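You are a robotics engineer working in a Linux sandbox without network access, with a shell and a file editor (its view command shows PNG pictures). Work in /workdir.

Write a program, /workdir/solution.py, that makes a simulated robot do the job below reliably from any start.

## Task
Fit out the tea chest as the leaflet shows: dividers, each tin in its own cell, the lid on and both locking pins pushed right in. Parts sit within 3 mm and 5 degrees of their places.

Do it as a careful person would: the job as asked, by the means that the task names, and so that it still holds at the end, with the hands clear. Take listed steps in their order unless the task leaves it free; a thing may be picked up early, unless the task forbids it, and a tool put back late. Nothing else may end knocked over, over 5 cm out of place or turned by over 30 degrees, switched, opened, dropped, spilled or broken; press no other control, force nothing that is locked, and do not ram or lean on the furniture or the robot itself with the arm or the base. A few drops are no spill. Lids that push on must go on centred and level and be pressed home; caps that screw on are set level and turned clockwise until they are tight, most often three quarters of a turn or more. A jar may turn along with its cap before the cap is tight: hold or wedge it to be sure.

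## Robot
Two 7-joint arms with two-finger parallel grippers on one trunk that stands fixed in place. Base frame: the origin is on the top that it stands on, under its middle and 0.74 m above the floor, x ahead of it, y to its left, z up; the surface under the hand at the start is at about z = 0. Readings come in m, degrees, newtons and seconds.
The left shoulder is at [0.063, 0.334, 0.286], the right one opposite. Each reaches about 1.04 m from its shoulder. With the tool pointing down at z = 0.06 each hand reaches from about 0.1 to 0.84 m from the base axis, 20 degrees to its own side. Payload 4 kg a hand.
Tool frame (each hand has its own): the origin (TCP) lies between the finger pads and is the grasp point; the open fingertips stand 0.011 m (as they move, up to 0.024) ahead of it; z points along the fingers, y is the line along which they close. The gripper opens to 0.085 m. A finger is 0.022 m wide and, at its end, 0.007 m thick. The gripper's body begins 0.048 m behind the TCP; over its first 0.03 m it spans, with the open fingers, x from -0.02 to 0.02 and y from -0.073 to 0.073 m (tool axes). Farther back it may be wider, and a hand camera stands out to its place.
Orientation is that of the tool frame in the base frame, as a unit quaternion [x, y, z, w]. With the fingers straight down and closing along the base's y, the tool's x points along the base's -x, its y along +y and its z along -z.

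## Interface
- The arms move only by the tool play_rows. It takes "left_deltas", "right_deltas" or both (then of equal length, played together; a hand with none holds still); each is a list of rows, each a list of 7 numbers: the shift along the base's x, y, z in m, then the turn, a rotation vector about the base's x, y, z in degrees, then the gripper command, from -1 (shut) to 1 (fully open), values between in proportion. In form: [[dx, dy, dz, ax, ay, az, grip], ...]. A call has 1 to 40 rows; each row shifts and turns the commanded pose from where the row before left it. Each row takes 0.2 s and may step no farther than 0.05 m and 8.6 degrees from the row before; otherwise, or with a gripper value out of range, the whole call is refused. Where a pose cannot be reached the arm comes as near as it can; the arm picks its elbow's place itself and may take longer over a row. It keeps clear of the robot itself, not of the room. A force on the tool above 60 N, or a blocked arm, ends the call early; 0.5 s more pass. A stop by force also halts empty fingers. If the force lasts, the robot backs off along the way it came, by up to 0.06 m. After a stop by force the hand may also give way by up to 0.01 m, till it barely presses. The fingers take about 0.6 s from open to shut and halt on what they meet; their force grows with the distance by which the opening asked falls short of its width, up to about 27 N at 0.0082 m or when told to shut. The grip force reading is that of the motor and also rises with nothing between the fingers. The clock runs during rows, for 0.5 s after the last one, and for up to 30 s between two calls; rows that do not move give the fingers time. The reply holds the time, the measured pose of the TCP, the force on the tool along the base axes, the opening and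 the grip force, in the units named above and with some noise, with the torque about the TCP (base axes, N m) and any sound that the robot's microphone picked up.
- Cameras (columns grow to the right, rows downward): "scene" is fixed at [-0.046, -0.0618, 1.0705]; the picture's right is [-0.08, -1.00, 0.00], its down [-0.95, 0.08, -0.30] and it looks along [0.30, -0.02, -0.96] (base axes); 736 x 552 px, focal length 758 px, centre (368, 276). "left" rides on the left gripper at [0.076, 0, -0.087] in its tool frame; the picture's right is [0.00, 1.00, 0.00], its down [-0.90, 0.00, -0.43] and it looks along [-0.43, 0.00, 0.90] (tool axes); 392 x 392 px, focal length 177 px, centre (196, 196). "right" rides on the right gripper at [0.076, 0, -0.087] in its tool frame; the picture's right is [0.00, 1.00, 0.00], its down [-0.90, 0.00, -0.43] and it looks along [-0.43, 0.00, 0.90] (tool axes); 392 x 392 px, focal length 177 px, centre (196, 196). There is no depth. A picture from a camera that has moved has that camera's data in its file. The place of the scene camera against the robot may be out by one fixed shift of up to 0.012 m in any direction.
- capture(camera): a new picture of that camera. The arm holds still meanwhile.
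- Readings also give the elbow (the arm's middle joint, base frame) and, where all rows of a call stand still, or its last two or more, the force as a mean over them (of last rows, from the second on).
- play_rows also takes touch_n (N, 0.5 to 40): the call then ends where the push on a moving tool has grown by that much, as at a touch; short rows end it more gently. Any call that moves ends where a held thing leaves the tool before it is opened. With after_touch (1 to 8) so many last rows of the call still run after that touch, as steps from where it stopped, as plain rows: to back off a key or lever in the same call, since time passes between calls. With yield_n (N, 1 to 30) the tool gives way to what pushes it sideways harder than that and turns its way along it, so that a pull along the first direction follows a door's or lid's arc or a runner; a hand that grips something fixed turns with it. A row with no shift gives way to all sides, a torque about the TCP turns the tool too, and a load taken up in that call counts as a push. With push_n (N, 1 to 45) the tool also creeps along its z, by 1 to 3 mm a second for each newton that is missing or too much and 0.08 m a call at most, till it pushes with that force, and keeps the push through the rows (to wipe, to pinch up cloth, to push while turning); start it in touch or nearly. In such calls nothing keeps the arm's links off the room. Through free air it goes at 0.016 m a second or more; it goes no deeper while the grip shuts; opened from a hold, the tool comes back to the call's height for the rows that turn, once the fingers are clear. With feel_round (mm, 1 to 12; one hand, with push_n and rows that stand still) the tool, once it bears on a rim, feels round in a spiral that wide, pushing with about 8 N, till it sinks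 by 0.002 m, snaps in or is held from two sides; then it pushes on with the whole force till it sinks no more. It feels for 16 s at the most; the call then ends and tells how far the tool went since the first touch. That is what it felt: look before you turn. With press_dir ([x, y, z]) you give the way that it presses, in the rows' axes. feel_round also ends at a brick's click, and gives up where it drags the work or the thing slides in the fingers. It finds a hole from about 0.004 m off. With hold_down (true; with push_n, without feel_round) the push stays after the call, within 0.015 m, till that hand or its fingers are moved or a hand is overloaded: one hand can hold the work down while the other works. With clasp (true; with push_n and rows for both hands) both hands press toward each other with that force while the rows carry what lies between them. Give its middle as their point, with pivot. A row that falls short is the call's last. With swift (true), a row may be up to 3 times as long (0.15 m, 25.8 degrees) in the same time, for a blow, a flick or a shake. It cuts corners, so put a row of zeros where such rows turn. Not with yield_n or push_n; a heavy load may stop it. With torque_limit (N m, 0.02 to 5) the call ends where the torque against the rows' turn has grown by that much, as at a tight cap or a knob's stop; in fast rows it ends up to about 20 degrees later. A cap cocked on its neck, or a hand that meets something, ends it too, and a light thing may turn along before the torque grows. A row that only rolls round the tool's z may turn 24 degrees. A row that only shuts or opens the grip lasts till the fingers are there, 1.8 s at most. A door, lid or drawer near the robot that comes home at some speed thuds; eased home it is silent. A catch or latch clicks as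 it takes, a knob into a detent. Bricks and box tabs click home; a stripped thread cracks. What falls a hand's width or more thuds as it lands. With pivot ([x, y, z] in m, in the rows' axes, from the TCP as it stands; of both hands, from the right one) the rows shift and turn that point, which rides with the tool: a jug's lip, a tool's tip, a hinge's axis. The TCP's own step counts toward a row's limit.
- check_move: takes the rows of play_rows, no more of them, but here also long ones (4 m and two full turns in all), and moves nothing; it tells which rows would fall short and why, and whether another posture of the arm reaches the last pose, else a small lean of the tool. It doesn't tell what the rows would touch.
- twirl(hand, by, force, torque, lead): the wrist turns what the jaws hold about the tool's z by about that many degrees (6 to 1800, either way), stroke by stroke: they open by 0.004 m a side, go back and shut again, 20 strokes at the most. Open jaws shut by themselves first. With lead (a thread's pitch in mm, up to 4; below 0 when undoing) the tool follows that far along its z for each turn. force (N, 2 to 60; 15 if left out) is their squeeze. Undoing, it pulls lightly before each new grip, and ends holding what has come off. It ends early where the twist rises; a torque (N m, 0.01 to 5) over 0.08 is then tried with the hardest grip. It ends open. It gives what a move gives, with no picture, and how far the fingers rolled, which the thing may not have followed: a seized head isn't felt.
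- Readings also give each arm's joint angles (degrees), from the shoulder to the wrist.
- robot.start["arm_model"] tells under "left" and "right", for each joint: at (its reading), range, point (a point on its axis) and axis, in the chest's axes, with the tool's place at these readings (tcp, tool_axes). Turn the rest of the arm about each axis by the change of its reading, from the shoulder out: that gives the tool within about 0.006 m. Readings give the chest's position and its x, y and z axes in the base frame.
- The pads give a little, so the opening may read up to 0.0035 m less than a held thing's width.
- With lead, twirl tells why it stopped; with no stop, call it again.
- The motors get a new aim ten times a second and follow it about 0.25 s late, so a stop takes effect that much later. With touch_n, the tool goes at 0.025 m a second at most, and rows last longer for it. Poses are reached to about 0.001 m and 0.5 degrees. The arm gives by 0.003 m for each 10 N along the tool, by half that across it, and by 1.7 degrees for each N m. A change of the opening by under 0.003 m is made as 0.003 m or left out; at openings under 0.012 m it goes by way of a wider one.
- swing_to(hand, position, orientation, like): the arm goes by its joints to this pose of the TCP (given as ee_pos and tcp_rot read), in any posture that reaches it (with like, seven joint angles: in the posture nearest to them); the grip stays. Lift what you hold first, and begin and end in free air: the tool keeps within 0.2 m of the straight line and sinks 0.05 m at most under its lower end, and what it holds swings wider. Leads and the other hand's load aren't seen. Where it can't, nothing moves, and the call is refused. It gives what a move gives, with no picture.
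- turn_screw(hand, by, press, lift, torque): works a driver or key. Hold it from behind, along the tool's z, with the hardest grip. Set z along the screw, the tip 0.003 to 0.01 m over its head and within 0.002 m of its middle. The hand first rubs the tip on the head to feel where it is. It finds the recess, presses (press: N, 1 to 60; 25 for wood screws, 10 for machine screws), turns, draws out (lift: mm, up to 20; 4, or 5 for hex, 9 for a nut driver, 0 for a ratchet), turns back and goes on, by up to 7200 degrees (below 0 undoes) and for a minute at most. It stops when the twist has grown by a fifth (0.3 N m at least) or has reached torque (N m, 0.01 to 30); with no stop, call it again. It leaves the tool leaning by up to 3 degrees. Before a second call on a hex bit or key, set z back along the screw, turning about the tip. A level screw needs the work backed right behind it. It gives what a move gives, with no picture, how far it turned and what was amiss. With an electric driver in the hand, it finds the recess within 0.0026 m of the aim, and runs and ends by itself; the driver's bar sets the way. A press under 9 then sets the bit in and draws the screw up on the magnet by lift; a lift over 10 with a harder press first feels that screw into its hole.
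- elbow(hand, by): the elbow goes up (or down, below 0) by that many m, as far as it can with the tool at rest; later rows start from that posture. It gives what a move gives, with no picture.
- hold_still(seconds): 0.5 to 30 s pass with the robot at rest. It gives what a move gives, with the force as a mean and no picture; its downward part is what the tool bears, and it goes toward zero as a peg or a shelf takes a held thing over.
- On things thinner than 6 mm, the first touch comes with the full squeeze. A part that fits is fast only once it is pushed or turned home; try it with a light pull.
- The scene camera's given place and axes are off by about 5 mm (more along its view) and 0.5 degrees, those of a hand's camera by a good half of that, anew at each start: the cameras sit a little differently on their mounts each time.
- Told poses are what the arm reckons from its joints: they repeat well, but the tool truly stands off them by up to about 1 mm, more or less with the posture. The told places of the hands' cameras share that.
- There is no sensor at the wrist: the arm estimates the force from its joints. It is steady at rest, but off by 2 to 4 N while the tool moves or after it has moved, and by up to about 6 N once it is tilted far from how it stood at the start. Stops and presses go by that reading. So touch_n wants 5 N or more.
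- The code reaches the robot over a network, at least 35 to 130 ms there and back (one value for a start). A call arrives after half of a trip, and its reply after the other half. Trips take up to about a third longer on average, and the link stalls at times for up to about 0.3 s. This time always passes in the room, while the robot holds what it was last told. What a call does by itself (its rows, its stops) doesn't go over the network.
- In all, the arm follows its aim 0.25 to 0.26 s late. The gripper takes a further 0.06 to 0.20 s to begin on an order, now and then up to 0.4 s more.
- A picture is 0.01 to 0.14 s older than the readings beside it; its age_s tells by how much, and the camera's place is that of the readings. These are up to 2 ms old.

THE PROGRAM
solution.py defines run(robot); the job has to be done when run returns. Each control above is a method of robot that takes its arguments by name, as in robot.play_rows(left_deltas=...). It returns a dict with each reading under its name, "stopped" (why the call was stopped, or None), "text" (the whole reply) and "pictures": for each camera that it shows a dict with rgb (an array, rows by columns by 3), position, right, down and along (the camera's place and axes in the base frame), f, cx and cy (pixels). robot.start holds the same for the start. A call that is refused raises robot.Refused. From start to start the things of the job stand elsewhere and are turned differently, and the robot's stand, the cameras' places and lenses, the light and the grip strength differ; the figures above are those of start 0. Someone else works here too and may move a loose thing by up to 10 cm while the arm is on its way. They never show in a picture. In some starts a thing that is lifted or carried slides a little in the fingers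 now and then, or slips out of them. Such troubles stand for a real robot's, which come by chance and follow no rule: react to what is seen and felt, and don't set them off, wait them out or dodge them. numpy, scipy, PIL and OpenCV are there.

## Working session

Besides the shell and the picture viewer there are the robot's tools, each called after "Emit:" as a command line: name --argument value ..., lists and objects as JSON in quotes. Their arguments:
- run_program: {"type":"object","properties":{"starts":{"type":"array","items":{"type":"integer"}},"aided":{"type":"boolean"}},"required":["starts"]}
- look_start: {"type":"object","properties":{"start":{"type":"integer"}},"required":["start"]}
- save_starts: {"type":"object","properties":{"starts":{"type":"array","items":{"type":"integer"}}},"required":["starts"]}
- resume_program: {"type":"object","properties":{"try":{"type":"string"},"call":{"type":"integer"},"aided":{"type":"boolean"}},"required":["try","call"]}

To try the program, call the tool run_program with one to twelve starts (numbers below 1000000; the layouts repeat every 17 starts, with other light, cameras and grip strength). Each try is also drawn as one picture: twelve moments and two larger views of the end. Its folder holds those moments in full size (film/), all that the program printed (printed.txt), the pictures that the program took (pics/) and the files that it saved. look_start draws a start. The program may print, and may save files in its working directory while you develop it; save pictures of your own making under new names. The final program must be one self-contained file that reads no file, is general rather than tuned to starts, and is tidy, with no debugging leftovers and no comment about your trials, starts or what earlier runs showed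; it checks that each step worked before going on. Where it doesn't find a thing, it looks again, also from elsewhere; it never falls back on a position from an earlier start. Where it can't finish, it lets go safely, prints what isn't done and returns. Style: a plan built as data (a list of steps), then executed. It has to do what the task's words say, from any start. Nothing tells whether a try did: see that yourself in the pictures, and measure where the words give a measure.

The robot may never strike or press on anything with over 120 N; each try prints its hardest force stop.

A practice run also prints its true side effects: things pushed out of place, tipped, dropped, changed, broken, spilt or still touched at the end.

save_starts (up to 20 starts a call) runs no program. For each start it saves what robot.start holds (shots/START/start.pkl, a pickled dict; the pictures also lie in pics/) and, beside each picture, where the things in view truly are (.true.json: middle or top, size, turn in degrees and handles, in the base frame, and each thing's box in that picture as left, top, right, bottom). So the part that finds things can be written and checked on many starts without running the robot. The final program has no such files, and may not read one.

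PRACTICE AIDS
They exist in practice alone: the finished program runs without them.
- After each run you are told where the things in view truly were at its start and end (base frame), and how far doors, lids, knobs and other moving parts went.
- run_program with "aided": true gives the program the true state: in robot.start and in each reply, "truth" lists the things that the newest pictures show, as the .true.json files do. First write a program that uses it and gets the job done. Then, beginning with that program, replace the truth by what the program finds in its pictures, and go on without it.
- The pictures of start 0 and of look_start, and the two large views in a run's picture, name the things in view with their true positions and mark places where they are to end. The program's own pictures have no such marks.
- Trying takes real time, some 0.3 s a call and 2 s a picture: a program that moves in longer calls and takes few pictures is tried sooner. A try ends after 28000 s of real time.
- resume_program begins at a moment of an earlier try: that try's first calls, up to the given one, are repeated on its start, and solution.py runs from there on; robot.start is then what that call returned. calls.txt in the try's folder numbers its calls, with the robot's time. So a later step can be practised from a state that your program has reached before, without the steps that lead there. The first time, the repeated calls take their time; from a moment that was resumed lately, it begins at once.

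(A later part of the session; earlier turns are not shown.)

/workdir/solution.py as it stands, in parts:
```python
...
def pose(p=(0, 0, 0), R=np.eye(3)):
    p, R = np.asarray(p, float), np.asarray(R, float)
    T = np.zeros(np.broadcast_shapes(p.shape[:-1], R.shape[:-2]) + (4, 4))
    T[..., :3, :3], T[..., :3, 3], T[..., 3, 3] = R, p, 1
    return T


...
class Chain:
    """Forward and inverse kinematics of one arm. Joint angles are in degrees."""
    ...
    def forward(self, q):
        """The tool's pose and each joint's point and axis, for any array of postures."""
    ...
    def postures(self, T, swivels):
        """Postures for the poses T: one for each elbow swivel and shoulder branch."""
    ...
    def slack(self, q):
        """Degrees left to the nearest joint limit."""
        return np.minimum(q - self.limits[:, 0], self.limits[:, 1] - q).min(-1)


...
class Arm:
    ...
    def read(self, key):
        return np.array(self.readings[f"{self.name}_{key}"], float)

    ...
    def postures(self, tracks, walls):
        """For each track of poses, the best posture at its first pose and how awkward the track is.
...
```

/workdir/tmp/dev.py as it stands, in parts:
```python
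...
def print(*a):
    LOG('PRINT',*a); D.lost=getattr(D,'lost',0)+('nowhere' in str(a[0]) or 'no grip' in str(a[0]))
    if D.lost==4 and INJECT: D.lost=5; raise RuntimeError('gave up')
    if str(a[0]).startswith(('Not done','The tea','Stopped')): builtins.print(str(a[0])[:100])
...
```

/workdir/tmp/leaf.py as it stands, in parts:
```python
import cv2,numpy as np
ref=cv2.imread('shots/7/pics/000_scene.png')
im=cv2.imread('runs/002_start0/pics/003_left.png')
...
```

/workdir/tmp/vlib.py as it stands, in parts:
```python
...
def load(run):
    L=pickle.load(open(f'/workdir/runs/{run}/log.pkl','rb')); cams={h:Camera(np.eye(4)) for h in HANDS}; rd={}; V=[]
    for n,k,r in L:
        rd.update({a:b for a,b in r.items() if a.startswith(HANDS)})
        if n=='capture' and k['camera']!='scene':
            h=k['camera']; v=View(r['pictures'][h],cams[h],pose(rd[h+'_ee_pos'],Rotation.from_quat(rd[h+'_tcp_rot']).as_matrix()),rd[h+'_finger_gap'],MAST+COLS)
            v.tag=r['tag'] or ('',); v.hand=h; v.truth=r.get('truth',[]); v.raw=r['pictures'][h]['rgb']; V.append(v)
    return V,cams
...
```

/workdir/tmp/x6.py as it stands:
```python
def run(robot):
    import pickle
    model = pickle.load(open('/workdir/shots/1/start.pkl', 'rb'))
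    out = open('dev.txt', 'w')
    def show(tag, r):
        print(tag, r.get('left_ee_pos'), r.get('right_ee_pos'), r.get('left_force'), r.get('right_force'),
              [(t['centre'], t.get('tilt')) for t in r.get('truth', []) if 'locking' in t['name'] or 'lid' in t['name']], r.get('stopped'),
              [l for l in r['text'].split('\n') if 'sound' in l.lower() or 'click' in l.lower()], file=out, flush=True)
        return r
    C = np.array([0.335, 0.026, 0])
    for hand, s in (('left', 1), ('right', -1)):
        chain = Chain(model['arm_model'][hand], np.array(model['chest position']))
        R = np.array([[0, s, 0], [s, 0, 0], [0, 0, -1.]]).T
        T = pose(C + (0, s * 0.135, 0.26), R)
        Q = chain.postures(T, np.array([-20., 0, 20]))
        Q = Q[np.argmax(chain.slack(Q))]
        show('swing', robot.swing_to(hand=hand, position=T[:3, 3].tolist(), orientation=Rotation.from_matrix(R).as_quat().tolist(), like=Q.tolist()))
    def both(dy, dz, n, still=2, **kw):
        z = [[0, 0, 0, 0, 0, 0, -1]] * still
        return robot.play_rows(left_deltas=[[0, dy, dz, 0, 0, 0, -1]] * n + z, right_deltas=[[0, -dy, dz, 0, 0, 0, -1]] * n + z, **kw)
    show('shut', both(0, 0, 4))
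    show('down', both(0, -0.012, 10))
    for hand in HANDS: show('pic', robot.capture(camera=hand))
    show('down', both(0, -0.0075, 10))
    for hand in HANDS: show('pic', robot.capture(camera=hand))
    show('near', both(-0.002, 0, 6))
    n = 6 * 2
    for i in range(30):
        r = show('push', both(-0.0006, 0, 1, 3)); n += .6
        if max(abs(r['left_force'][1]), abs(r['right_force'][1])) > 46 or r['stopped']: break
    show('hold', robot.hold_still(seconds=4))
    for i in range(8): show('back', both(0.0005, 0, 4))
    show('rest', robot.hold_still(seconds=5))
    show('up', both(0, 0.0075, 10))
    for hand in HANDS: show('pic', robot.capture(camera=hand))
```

View /workdir/runs/027_start137/film.png

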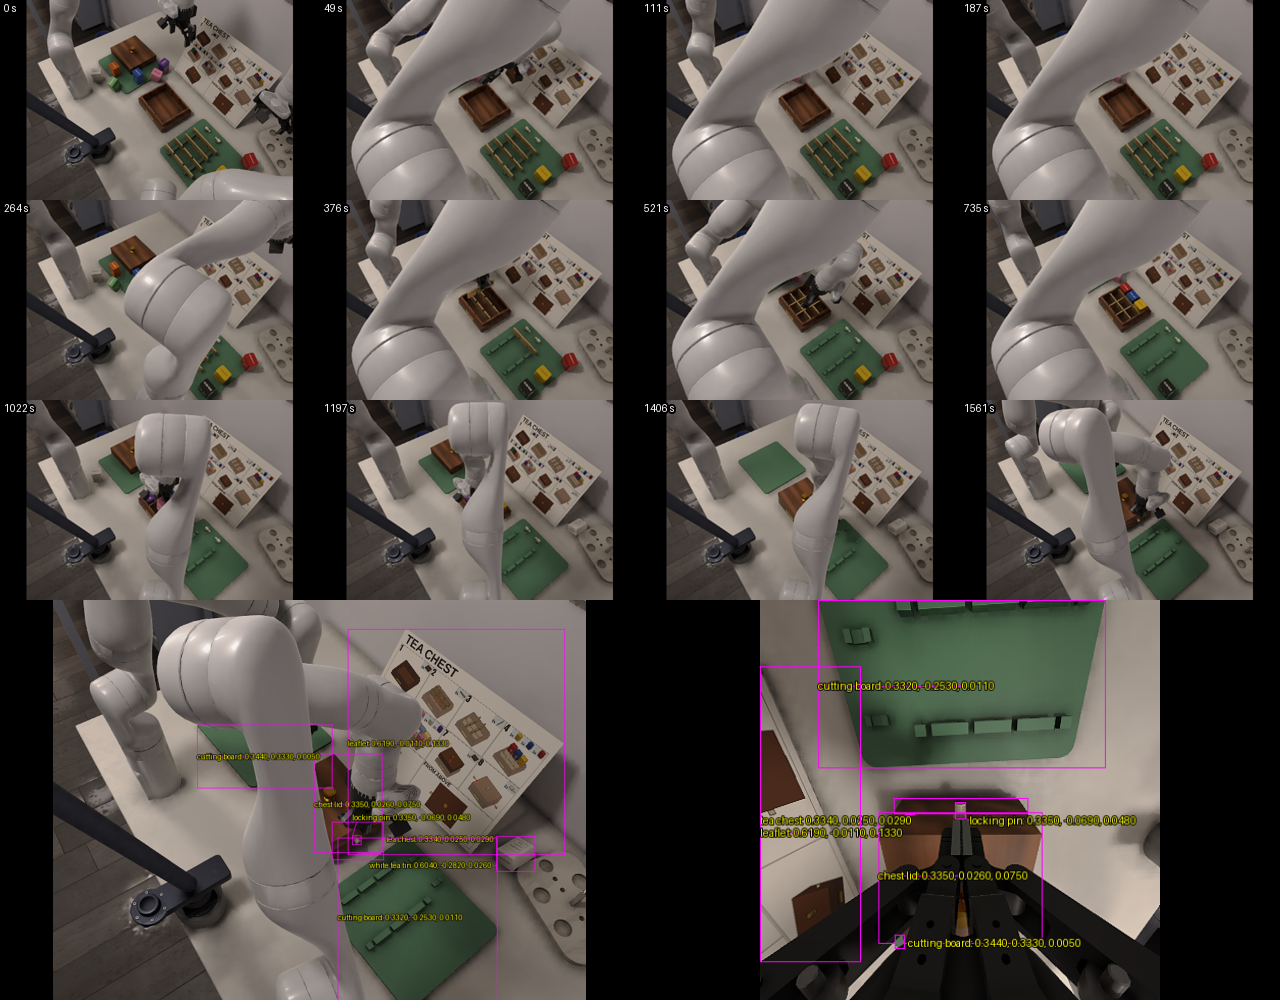

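View /workdir/runs/026_start137/film.png

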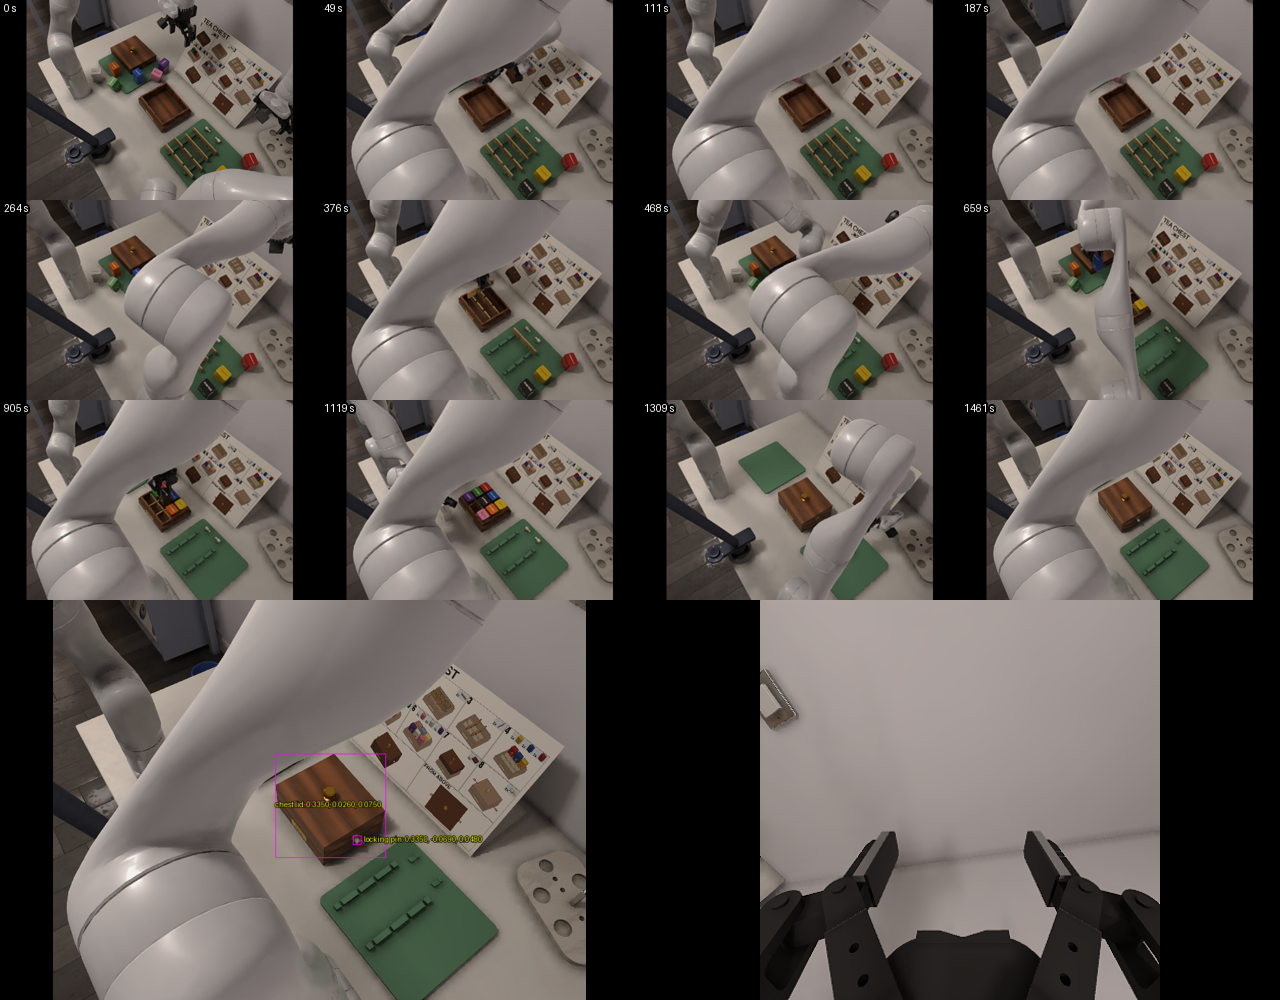

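```bash
cd /workdir; tail -2 runs/026_start143/calls.txt; python3 - <<'E'
s=open('/workdir/tmp/x6.py').read()
s=s.replace("shots/1/","shots/7/").replace("[0.335, 0.026, 0]","[0.334, 0.126, 0]")
s=s.replace("range(30):","range(45):").replace("both(-0.0006, 0, 1, 3)","both(-0.0006, 0, 1 if i < 9 else 2, 3)").replace("> 46 or","> 50 or")
s=s.replace("for i in range(8): show('back', both(0.0005, 0, 4))","for i in range(12):\n        r = show('back', both(0.001, 0, 3))\n        if r['left_ee_pos'][1] - r['right_ee_pos'][1] > 0.246: break")
open('/workdir/tmp/x7.py','w').write(s)
E
cat bak/solution_run026.py tmp/x7.py > solution.py && python3 - <<'E'
import pickle,numpy as np,importlib.util
s=importlib.util.spec_from_file_location('s','/workdir/solution.py'); m=importlib.util.module_from_spec(s); s.loader.exec_module(m)
model=pickle.load(open('/workdir/shots/7/start.pkl','rb'))
for hand,s in (('left',1),('right',-1)):
    ch=m.Chain(model['arm_model'][hand],np.array(model['chest position']))
    R=np.array([[0,s,0],[s,0,0],[0,0,-1.]]).T
    for z in (.26,.065):
        T=m.pose(np.array([.334,.126+s*.135,z]),R); Q=ch.postures(T,np.array([-20.,0,20])); k=np.argmax(ch.slack(Q))
        print(hand,z,Q[k].round(),ch.slack(Q).round(),ch.forward(Q[k])[1][3].round(2))
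E
tail -14 solution.py
```

```text
621 1241.4 s swing_to
622 1243.7 s swing_to
left 0.26 [ -69.   14.  -97.  116.   15.   67. -125.] [29. -5. 29. 29. 29. 29.] [0.08 0.42 0.7 ]
left 0.065 [ -17.   30.  -41.  135.   43.   28. -150.] [10. 10. 10. 10. -5. 10.] [0.25 0.4  0.65]
right 0.26 [  82.   23.   46.   94.  -17.   71. -122.] [46. 35. 18. 41. -5. 12.] [ 0.09 -0.16  0.67]
right 0.065 [  72.   39.   32.  110.  -31.   40. -111.] [35. 35.  7. 27. -5.  7.] [ 0.15 -0.08  0.61]
    show('down', both(0, -0.0075, 10))
    for hand in HANDS: show('pic', robot.capture(camera=hand))
    show('near', both(-0.002, 0, 6))
    n = 6 * 2
    for i in range(45):
        r = show('push', both(-0.0006, 0, 1 if i < 9 else 2, 3)); n += .6
        if max(abs(r['left_force'][1]), abs(r['right_force'][1])) > 50 or r['stopped']: break
    show('hold', robot.hold_still(seconds=4))
    for i in range(12):
        r = show('back', both(0.001, 0, 3))
        if r['left_ee_pos'][1] - r['right_ee_pos'][1] > 0.246: break
    show('rest', robot.hold_still(seconds=5))
    show('up', both(0, 0.0075, 10))
    for hand in HANDS: show('pic', robot.capture(camera=hand))
```

Emit:
resume_program --try "026_start143" --call 622 --aided true

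```text
start 143: the program ran to its end; ended at 1345 s after 55 calls; force stops 0; side effects: none; picture: runs/028_start143/film.png
truly, at the start (base frame, m): long divider middle [0.248, -0.104, 0.029], turned -94.0 degrees; short divider middle [0.338, -0.11, 0.029], turned -94.0 degrees; long divider middle [0.293, -0.107, 0.029], turned -94.0 degrees; short divider middle [0.383, -0.113, 0.029], turned -94.0 degrees; red tea tin middle [0.469, -0.309, 0.037], turned -29.0 degrees; blue tea tin middle [0.289, 0.296, 0.041], turned -94.0 degrees; yellow tea tin middle [0.304, -0.268, 0.041], turned -15.0 degrees; green tea tin middle [0.23, 0.329, 0.041], turned -102.0 degrees; black tea tin middle [0.248, -0.247, 0.041], turned -94.0 degrees; orange tea tin middle [0.172, 0.426, 0.032], turned 38.0 degrees; purple tea tin middle [0.468, 0.292, 0.041], turned -155.0 degrees; white tea tin middle [0.17, 0.497, 0.032], turned -174.0 degrees; pink tea tin middle [0.361, 0.296, 0.041], turned -66.0 degrees; chest lid middle [0.419, 0.47, 0.044], turned 125.0 degrees; locking pin middle [0.44, -0.086, 0.019], turned 86.0 degrees; locking pin middle [0.436, -0.143, 0.019], turned -94.0 degrees
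truly, at the end (base frame, m): chest lid middle [0.33, 0.129, 0.075], turned 93.0 degrees; locking pin middle [0.325, 0.224, 0.048], turned 93.0 degrees; locking pin middle [0.336, 0.034, 0.048], turned -87.0 degrees; tea chest middle [0.331, 0.128, 0.029], turned -87.0 degrees; cutting board middle [0.34, -0.155, 0.011], turned -94.0 degrees; cutting board middle [0.354, 0.41, 0.005], turned -90.0 degrees; leaflet middle [0.61, 0.107, 0.133], turned -90.0 degrees; cruet stand middle [0.626, -0.285, 0.043], turned -99.0 degrees
```

```bash
cd /workdir && cp bak/solution_run026.py solution.py && cmp solution.py runs/026_start143/solution.py && echo restored; cut -c1-230 runs/028_start143/dev.txt | tail -42
```

```text
restored
push [0.334, 0.2471, 0.0647] [0.3337, 0.0052, 0.0651] [2.0, 0.9, 1.5] [0.6, -1.0, 1.0] [([0.334, 0.126, 0.075], 0), ([0.334, 0.221, 0.048], 7), ([0.334, 0.03, 0.048], 7)] None []
push [0.3342, 0.2459, 0.0649] [0.3343, 0.0061, 0.0647] [2.0, 1.5, 1.6] [0.6, -1.1, 0.8] [([0.334, 0.126, 0.075], 0), ([0.334, 0.221, 0.048], 6), ([0.334, 0.031, 0.048], 6)] None []
push [0.3342, 0.2458, 0.0649] [0.3343, 0.0061, 0.0648] [2.0, 1.6, 1.7] [0.6, -1.2, 0.8] [([0.334, 0.126, 0.075], 0), ([0.334, 0.221, 0.048], 6), ([0.334, 0.031, 0.048], 6)] None []
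push [0.334, 0.2449, 0.0649] [0.3341, 0.0069, 0.065] [1.6, 0.3, 1.3] [1.0, -2.5, 1.3] [([0.334, 0.126, 0.075], 0), ([0.334, 0.22, 0.049], 0), ([0.334, 0.031, 0.049], 0)] None []
push [0.334, 0.245, 0.0649] [0.3341, 0.0069, 0.065] [1.4, 0.0, 1.2] [1.0, -2.6, 1.2] [([0.334, 0.126, 0.075], 0), ([0.334, 0.22, 0.049], 0), ([0.334, 0.031, 0.049], 0)] None []
push [0.3339, 0.2449, 0.0649] [0.3341, 0.0069, 0.065] [1.7, 2.5, 1.5] [0.8, -4.5, 1.8] [([0.334, 0.126, 0.075], 0), ([0.334, 0.22, 0.049], 0), ([0.334, 0.031, 0.049], 0)] None []
push [0.3338, 0.2448, 0.065] [0.3341, 0.007, 0.065] [1.6, 4.9, 1.6] [0.5, -7.0, 2.7] [([0.334, 0.126, 0.075], 0), ([0.334, 0.22, 0.049], 0), ([0.334, 0.031, 0.049], 0)] None []
push [0.3338, 0.2448, 0.065] [0.3341, 0.0071, 0.0651] [1.0, 6.1, 1.9] [0.4, -9.2, 3.5] [([0.334, 0.126, 0.075], 0), ([0.334, 0.22, 0.049], 0), ([0.334, 0.031, 0.049], 0)] None []
push [0.3338, 0.2447, 0.065] [0.3341, 0.0071, 0.0651] [2.3, 7.5, 1.7] [0.5, -9.3, 3.5] [([0.334, 0.126, 0.075], 0), ([0.334, 0.22, 0.049], 0), ([0.334, 0.031, 0.049], 0)] None []
push [0.3335, 0.2446, 0.065] [0.3341, 0.0071, 0.0651] [2.5, 10.0, 1.3] [0.2, -11.6, 4.4] [([0.334, 0.126, 0.075], 0), ([0.334, 0.22, 0.049], 0), ([0.334, 0.031, 0.049], 0)] None []
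push [0.3332, 0.2444, 0.0654] [0.3342, 0.007, 0.0651] [2.9, 12.7, 1.8] [0.3, -13.9, 5.2] [([0.334, 0.126, 0.075], 0), ([0.334, 0.22, 0.049], 0), ([0.334, 0.031, 0.049], 0)] None []
push [0.3332, 0.2443, 0.0654] [0.3342, 0.007, 0.0651] [2.7, 14.1, 2.0] [0.2, -15.8, 5.7] [([0.334, 0.126, 0.075], 0), ([0.334, 0.22, 0.049], 0), ([0.334, 0.031, 0.049], 0)] None []
push [0.3331, 0.2442, 0.0654] [0.3342, 0.0071, 0.0652] [3.1, 16.6, 2.2] [0.1, -18.0, 6.4] [([0.334, 0.126, 0.075], 0), ([0.334, 0.22, 0.049], 0), ([0.334, 0.031, 0.049], 0)] None []
push [0.333, 0.2441, 0.0654] [0.3343, 0.0071, 0.0652] [3.5, 19.2, 2.3] [-0.2, -20.4, 7.0] [([0.334, 0.125, 0.075], 0), ([0.334, 0.22, 0.049], 0), ([0.334, 0.031, 0.049], 0)] None []
push [0.333, 0.2441, 0.0655] [0.3342, 0.0071, 0.0652] [2.6, 20.4, 2.7] [0.6, -21.3, 7.2] [([0.334, 0.125, 0.075], 0), ([0.334, 0.22, 0.049], 0), ([0.334, 0.031, 0.049], 0)] None []
push [0.3328, 0.244, 0.0655] [0.3343, 0.0071, 0.0653] [2.7, 23.1, 3.1] [0.1, -23.9, 7.8] [([0.334, 0.125, 0.075], 0), ([0.333, 0.22, 0.049], 0), ([0.334, 0.031, 0.049], 0)] None []
push [0.3327, 0.2439, 0.0655] [0.3344, 0.0071, 0.0653] [3.4, 26.0, 3.2] [-1.0, -25.4, 8.5] [([0.334, 0.125, 0.075], 0), ([0.333, 0.22, 0.049], 0), ([0.334, 0.031, 0.049], 0)] None []
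push [0.3324, 0.2435, 0.0653] [0.3344, 0.0071, 0.0653] [3.7, 28.6, 3.2] [-1.5, -28.0, 9.3] [([0.334, 0.125, 0.075], 0), ([0.333, 0.22, 0.049], 0), ([0.334, 0.031, 0.049], 0)] None []
push [0.3324, 0.2435, 0.0654] [0.3344, 0.0072, 0.0653] [3.5, 28.1, 2.9] [-1.8, -30.2, 10.0] [([0.334, 0.125, 0.075], 0), ([0.333, 0.22, 0.049], 0), ([0.334, 0.031, 0.049], 0)] None []
push [0.3323, 0.2435, 0.0654] [0.3344, 0.0072, 0.0653] [4.5, 30.9, 2.7] [-2.0, -32.6, 10.6] [([0.334, 0.125, 0.075], 0), ([0.333, 0.22, 0.049], 0), ([0.334, 0.031, 0.049], 0)] None []
push [0.3323, 0.2434, 0.0654] [0.3344, 0.0072, 0.0653] [5.4, 32.5, 2.5] [-1.1, -33.7, 10.7] [([0.334, 0.125, 0.075], 0), ([0.333, 0.22, 0.049], 0), ([0.334, 0.031, 0.049], 0)] None []
push [0.3323, 0.2434, 0.0654] [0.3344, 0.0073, 0.0654] [4.7, 32.4, 2.6] [-1.1, -35.9, 11.5] [([0.334, 0.125, 0.075], 0), ([0.333, 0.22, 0.049], 0), ([0.334, 0.031, 0.049], 0)] None []
push [0.3323, 0.2433, 0.0655] [0.3344, 0.0074, 0.0654] [5.7, 32.8, 2.2] [-1.0, -38.1, 12.2] [([0.334, 0.125, 0.075], 0), ([0.333, 0.22, 0.049], 0), ([0.335, 0.031, 0.049], 1)] None []
push [0.3323, 0.2433, 0.0655] [0.3345, 0.0074, 0.0654] [6.0, 33.0, 4.8] [-2.2, -39.2, 12.8] [([0.334, 0.125, 0.075], 0), ([0.333, 0.22, 0.049], 1), ([0.335, 0.031, 0.049], 1)] None []
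push [0.3323, 0.2433, 0.0655] [0.3347, 0.0076, 0.0655] [7.0, 33.5, 4.4] [-2.3, -41.4, 13.7] [([0.334, 0.125, 0.075], 0), ([0.333, 0.22, 0.049], 1), ([0.335, 0.031, 0.049], 1)] None []
push [0.3322, 0.2433, 0.0656] [0.3347, 0.0076, 0.0655] [7.7, 33.9, 4.1] [-1.3, -42.5, 13.8] [([0.334, 0.125, 0.075], 0), ([0.333, 0.22, 0.049], 1), ([0.335, 0.031, 0.049], 1)] None []
push [0.3312, 0.2438, 0.0656] [0.3348, 0.008, 0.0656] [9.3, 35.1, 3.5] [-1.2, -43.9, 14.4] [([0.333, 0.126, 0.075], 0), ([0.332, 0.22, 0.049], 1), ([0.335, 0.031, 0.049], 1)] None []
push [0.3311, 0.2438, 0.0656] [0.3348, 0.0082, 0.0656] [9.3, 35.4, 3.5] [-2.4, -44.5, 14.9] [([0.333, 0.126, 0.075], 0), ([0.332, 0.22, 0.049], 1), ([0.335, 0.031, 0.049], 1)] None []
push [0.3297, 0.2443, 0.0659] [0.3354, 0.0089, 0.0656] [8.3, 34.9, 3.9] [-2.7, -44.8, 15.0] [([0.333, 0.126, 0.075], 0), ([0.33, 0.221, 0.049], 1), ([0.335, 0.032, 0.049], 1)] None []
push [0.3296, 0.2443, 0.0659] [0.3354, 0.0089, 0.0656] [8.2, 34.9, 3.6] [-2.8, -44.7, 15.0] [([0.333, 0.127, 0.075], 0), ([0.33, 0.221, 0.049], 1), ([0.335, 0.032, 0.049], 1)] None []
push [0.3283, 0.2447, 0.0661] [0.3357, 0.0094, 0.0656] [7.2, 35.2, 3.3] [-2.7, -44.8, 14.9] [([0.332, 0.127, 0.075], 0), ([0.329, 0.221, 0.049], 1), ([0.335, 0.032, 0.049], 0)] None []
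push [0.3281, 0.2448, 0.0661] [0.3357, 0.0097, 0.0656] [6.9, 35.3, 3.0] [-4.1, -45.6, 15.1] [([0.332, 0.127, 0.075], 0), ([0.329, 0.222, 0.049], 1), ([0.335, 0.033, 0.049], 0)] None []
push [0.3265, 0.2455, 0.0657] [0.3363, 0.0103, 0.0656] [4.6, 34.1, 3.0] [-3.5, -45.1, 16.9] [([0.331, 0.128, 0.075], 0), ([0.327, 0.222, 0.049], 1), ([0.336, 0.033, 0.049], 0)] None []
push [0.3262, 0.2455, 0.0657] [0.3364, 0.0105, 0.0656] [5.2, 34.4, 2.7] [-3.7, -45.0, 15.0] [([0.331, 0.128, 0.075], 0), ([0.327, 0.222, 0.049], 1), ([0.336, 0.033, 0.049], 0)] None []
push [0.3243, 0.2469, 0.0663] [0.3366, 0.0111, 0.0653] [2.0, 1.6, 2.1] [0.6, -2.5, 1.7] [([0.33, 0.129, 0.075], 0), ([0.325, 0.223, 0.049], 1), ([0.335, 0.034, 0.049], 0)] stopped in row 5 (left hand): the arm was blocked; the com
hold [0.3242, 0.2466, 0.0664] [0.3369, 0.0112, 0.0654] [2.0, 1.9, 2.0] [1.0, -2.9, 1.3] [([0.33, 0.129, 0.075], 0), ([0.325, 0.223, 0.049], 0), ([0.336, 0.034, 0.049], 1)] None []
back [0.3244, 0.2488, 0.0661] [0.3372, 0.009, 0.0657] [1.7, -1.0, 0.0] [1.4, -0.1, 1.3] [([0.33, 0.129, 0.075], 0), ([0.325, 0.224, 0.048], 7), ([0.336, 0.034, 0.048], 7)] None []
back [0.3241, 0.2518, 0.0662] [0.3372, 0.0057, 0.0653] [1.1, -1.1, 0.3] [1.2, 0.2, 0.7] [([0.33, 0.129, 0.075], 0), ([0.325, 0.224, 0.048], 7), ([0.336, 0.034, 0.048], 7)] None []
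rest [0.3241, 0.2517, 0.0661] [0.3372, 0.0057, 0.0652] [1.2, -1.1, 0.2] [1.2, 0.3, 0.7] [([0.33, 0.129, 0.075], 0), ([0.325, 0.224, 0.048], 7), ([0.336, 0.034, 0.048], 7)] None []
up [0.3243, 0.2519, 0.1414] [0.3373, 0.0052, 0.1406] [0.3, 1.0, 0.4] [0.3, 1.0, 0.9] [([0.33, 0.129, 0.075], 0), ([0.325, 0.224, 0.048], 7), ([0.336, 0.034, 0.048], 7)] None []
pic None None None None [([0.33, 0.129, 0.075], 0), ([0.325, 0.224, 0.048], 7), ([0.336, 0.034, 0.048], 7)] None []
pic None None None None [([0.33, 0.129, 0.075], 0), ([0.325, 0.224, 0.048], 7), ([0.336, 0.034, 0.048], 7)] None []
```

View /workdir/runs/028_start143/film.png

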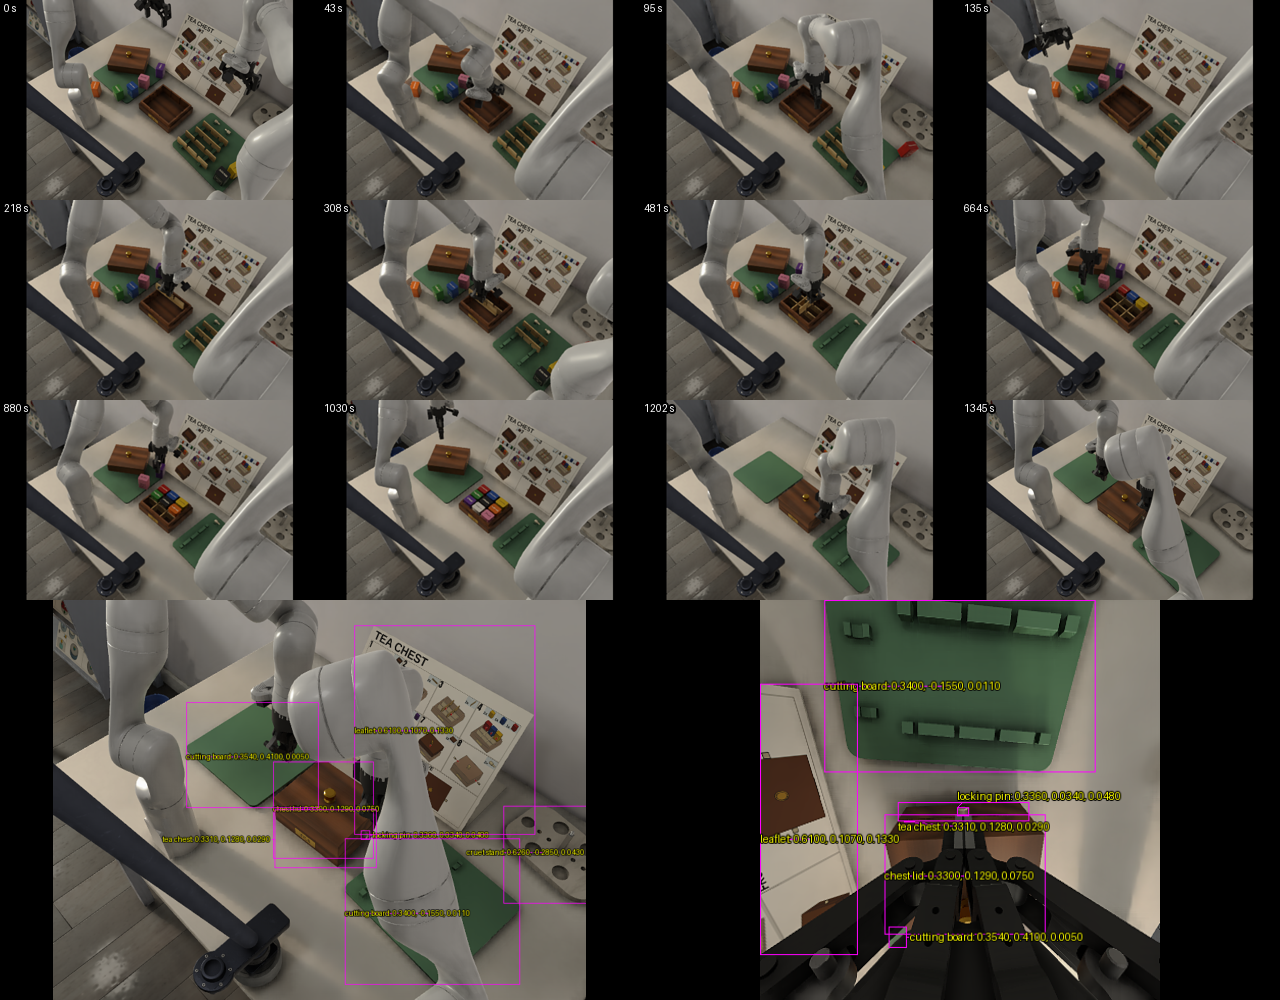

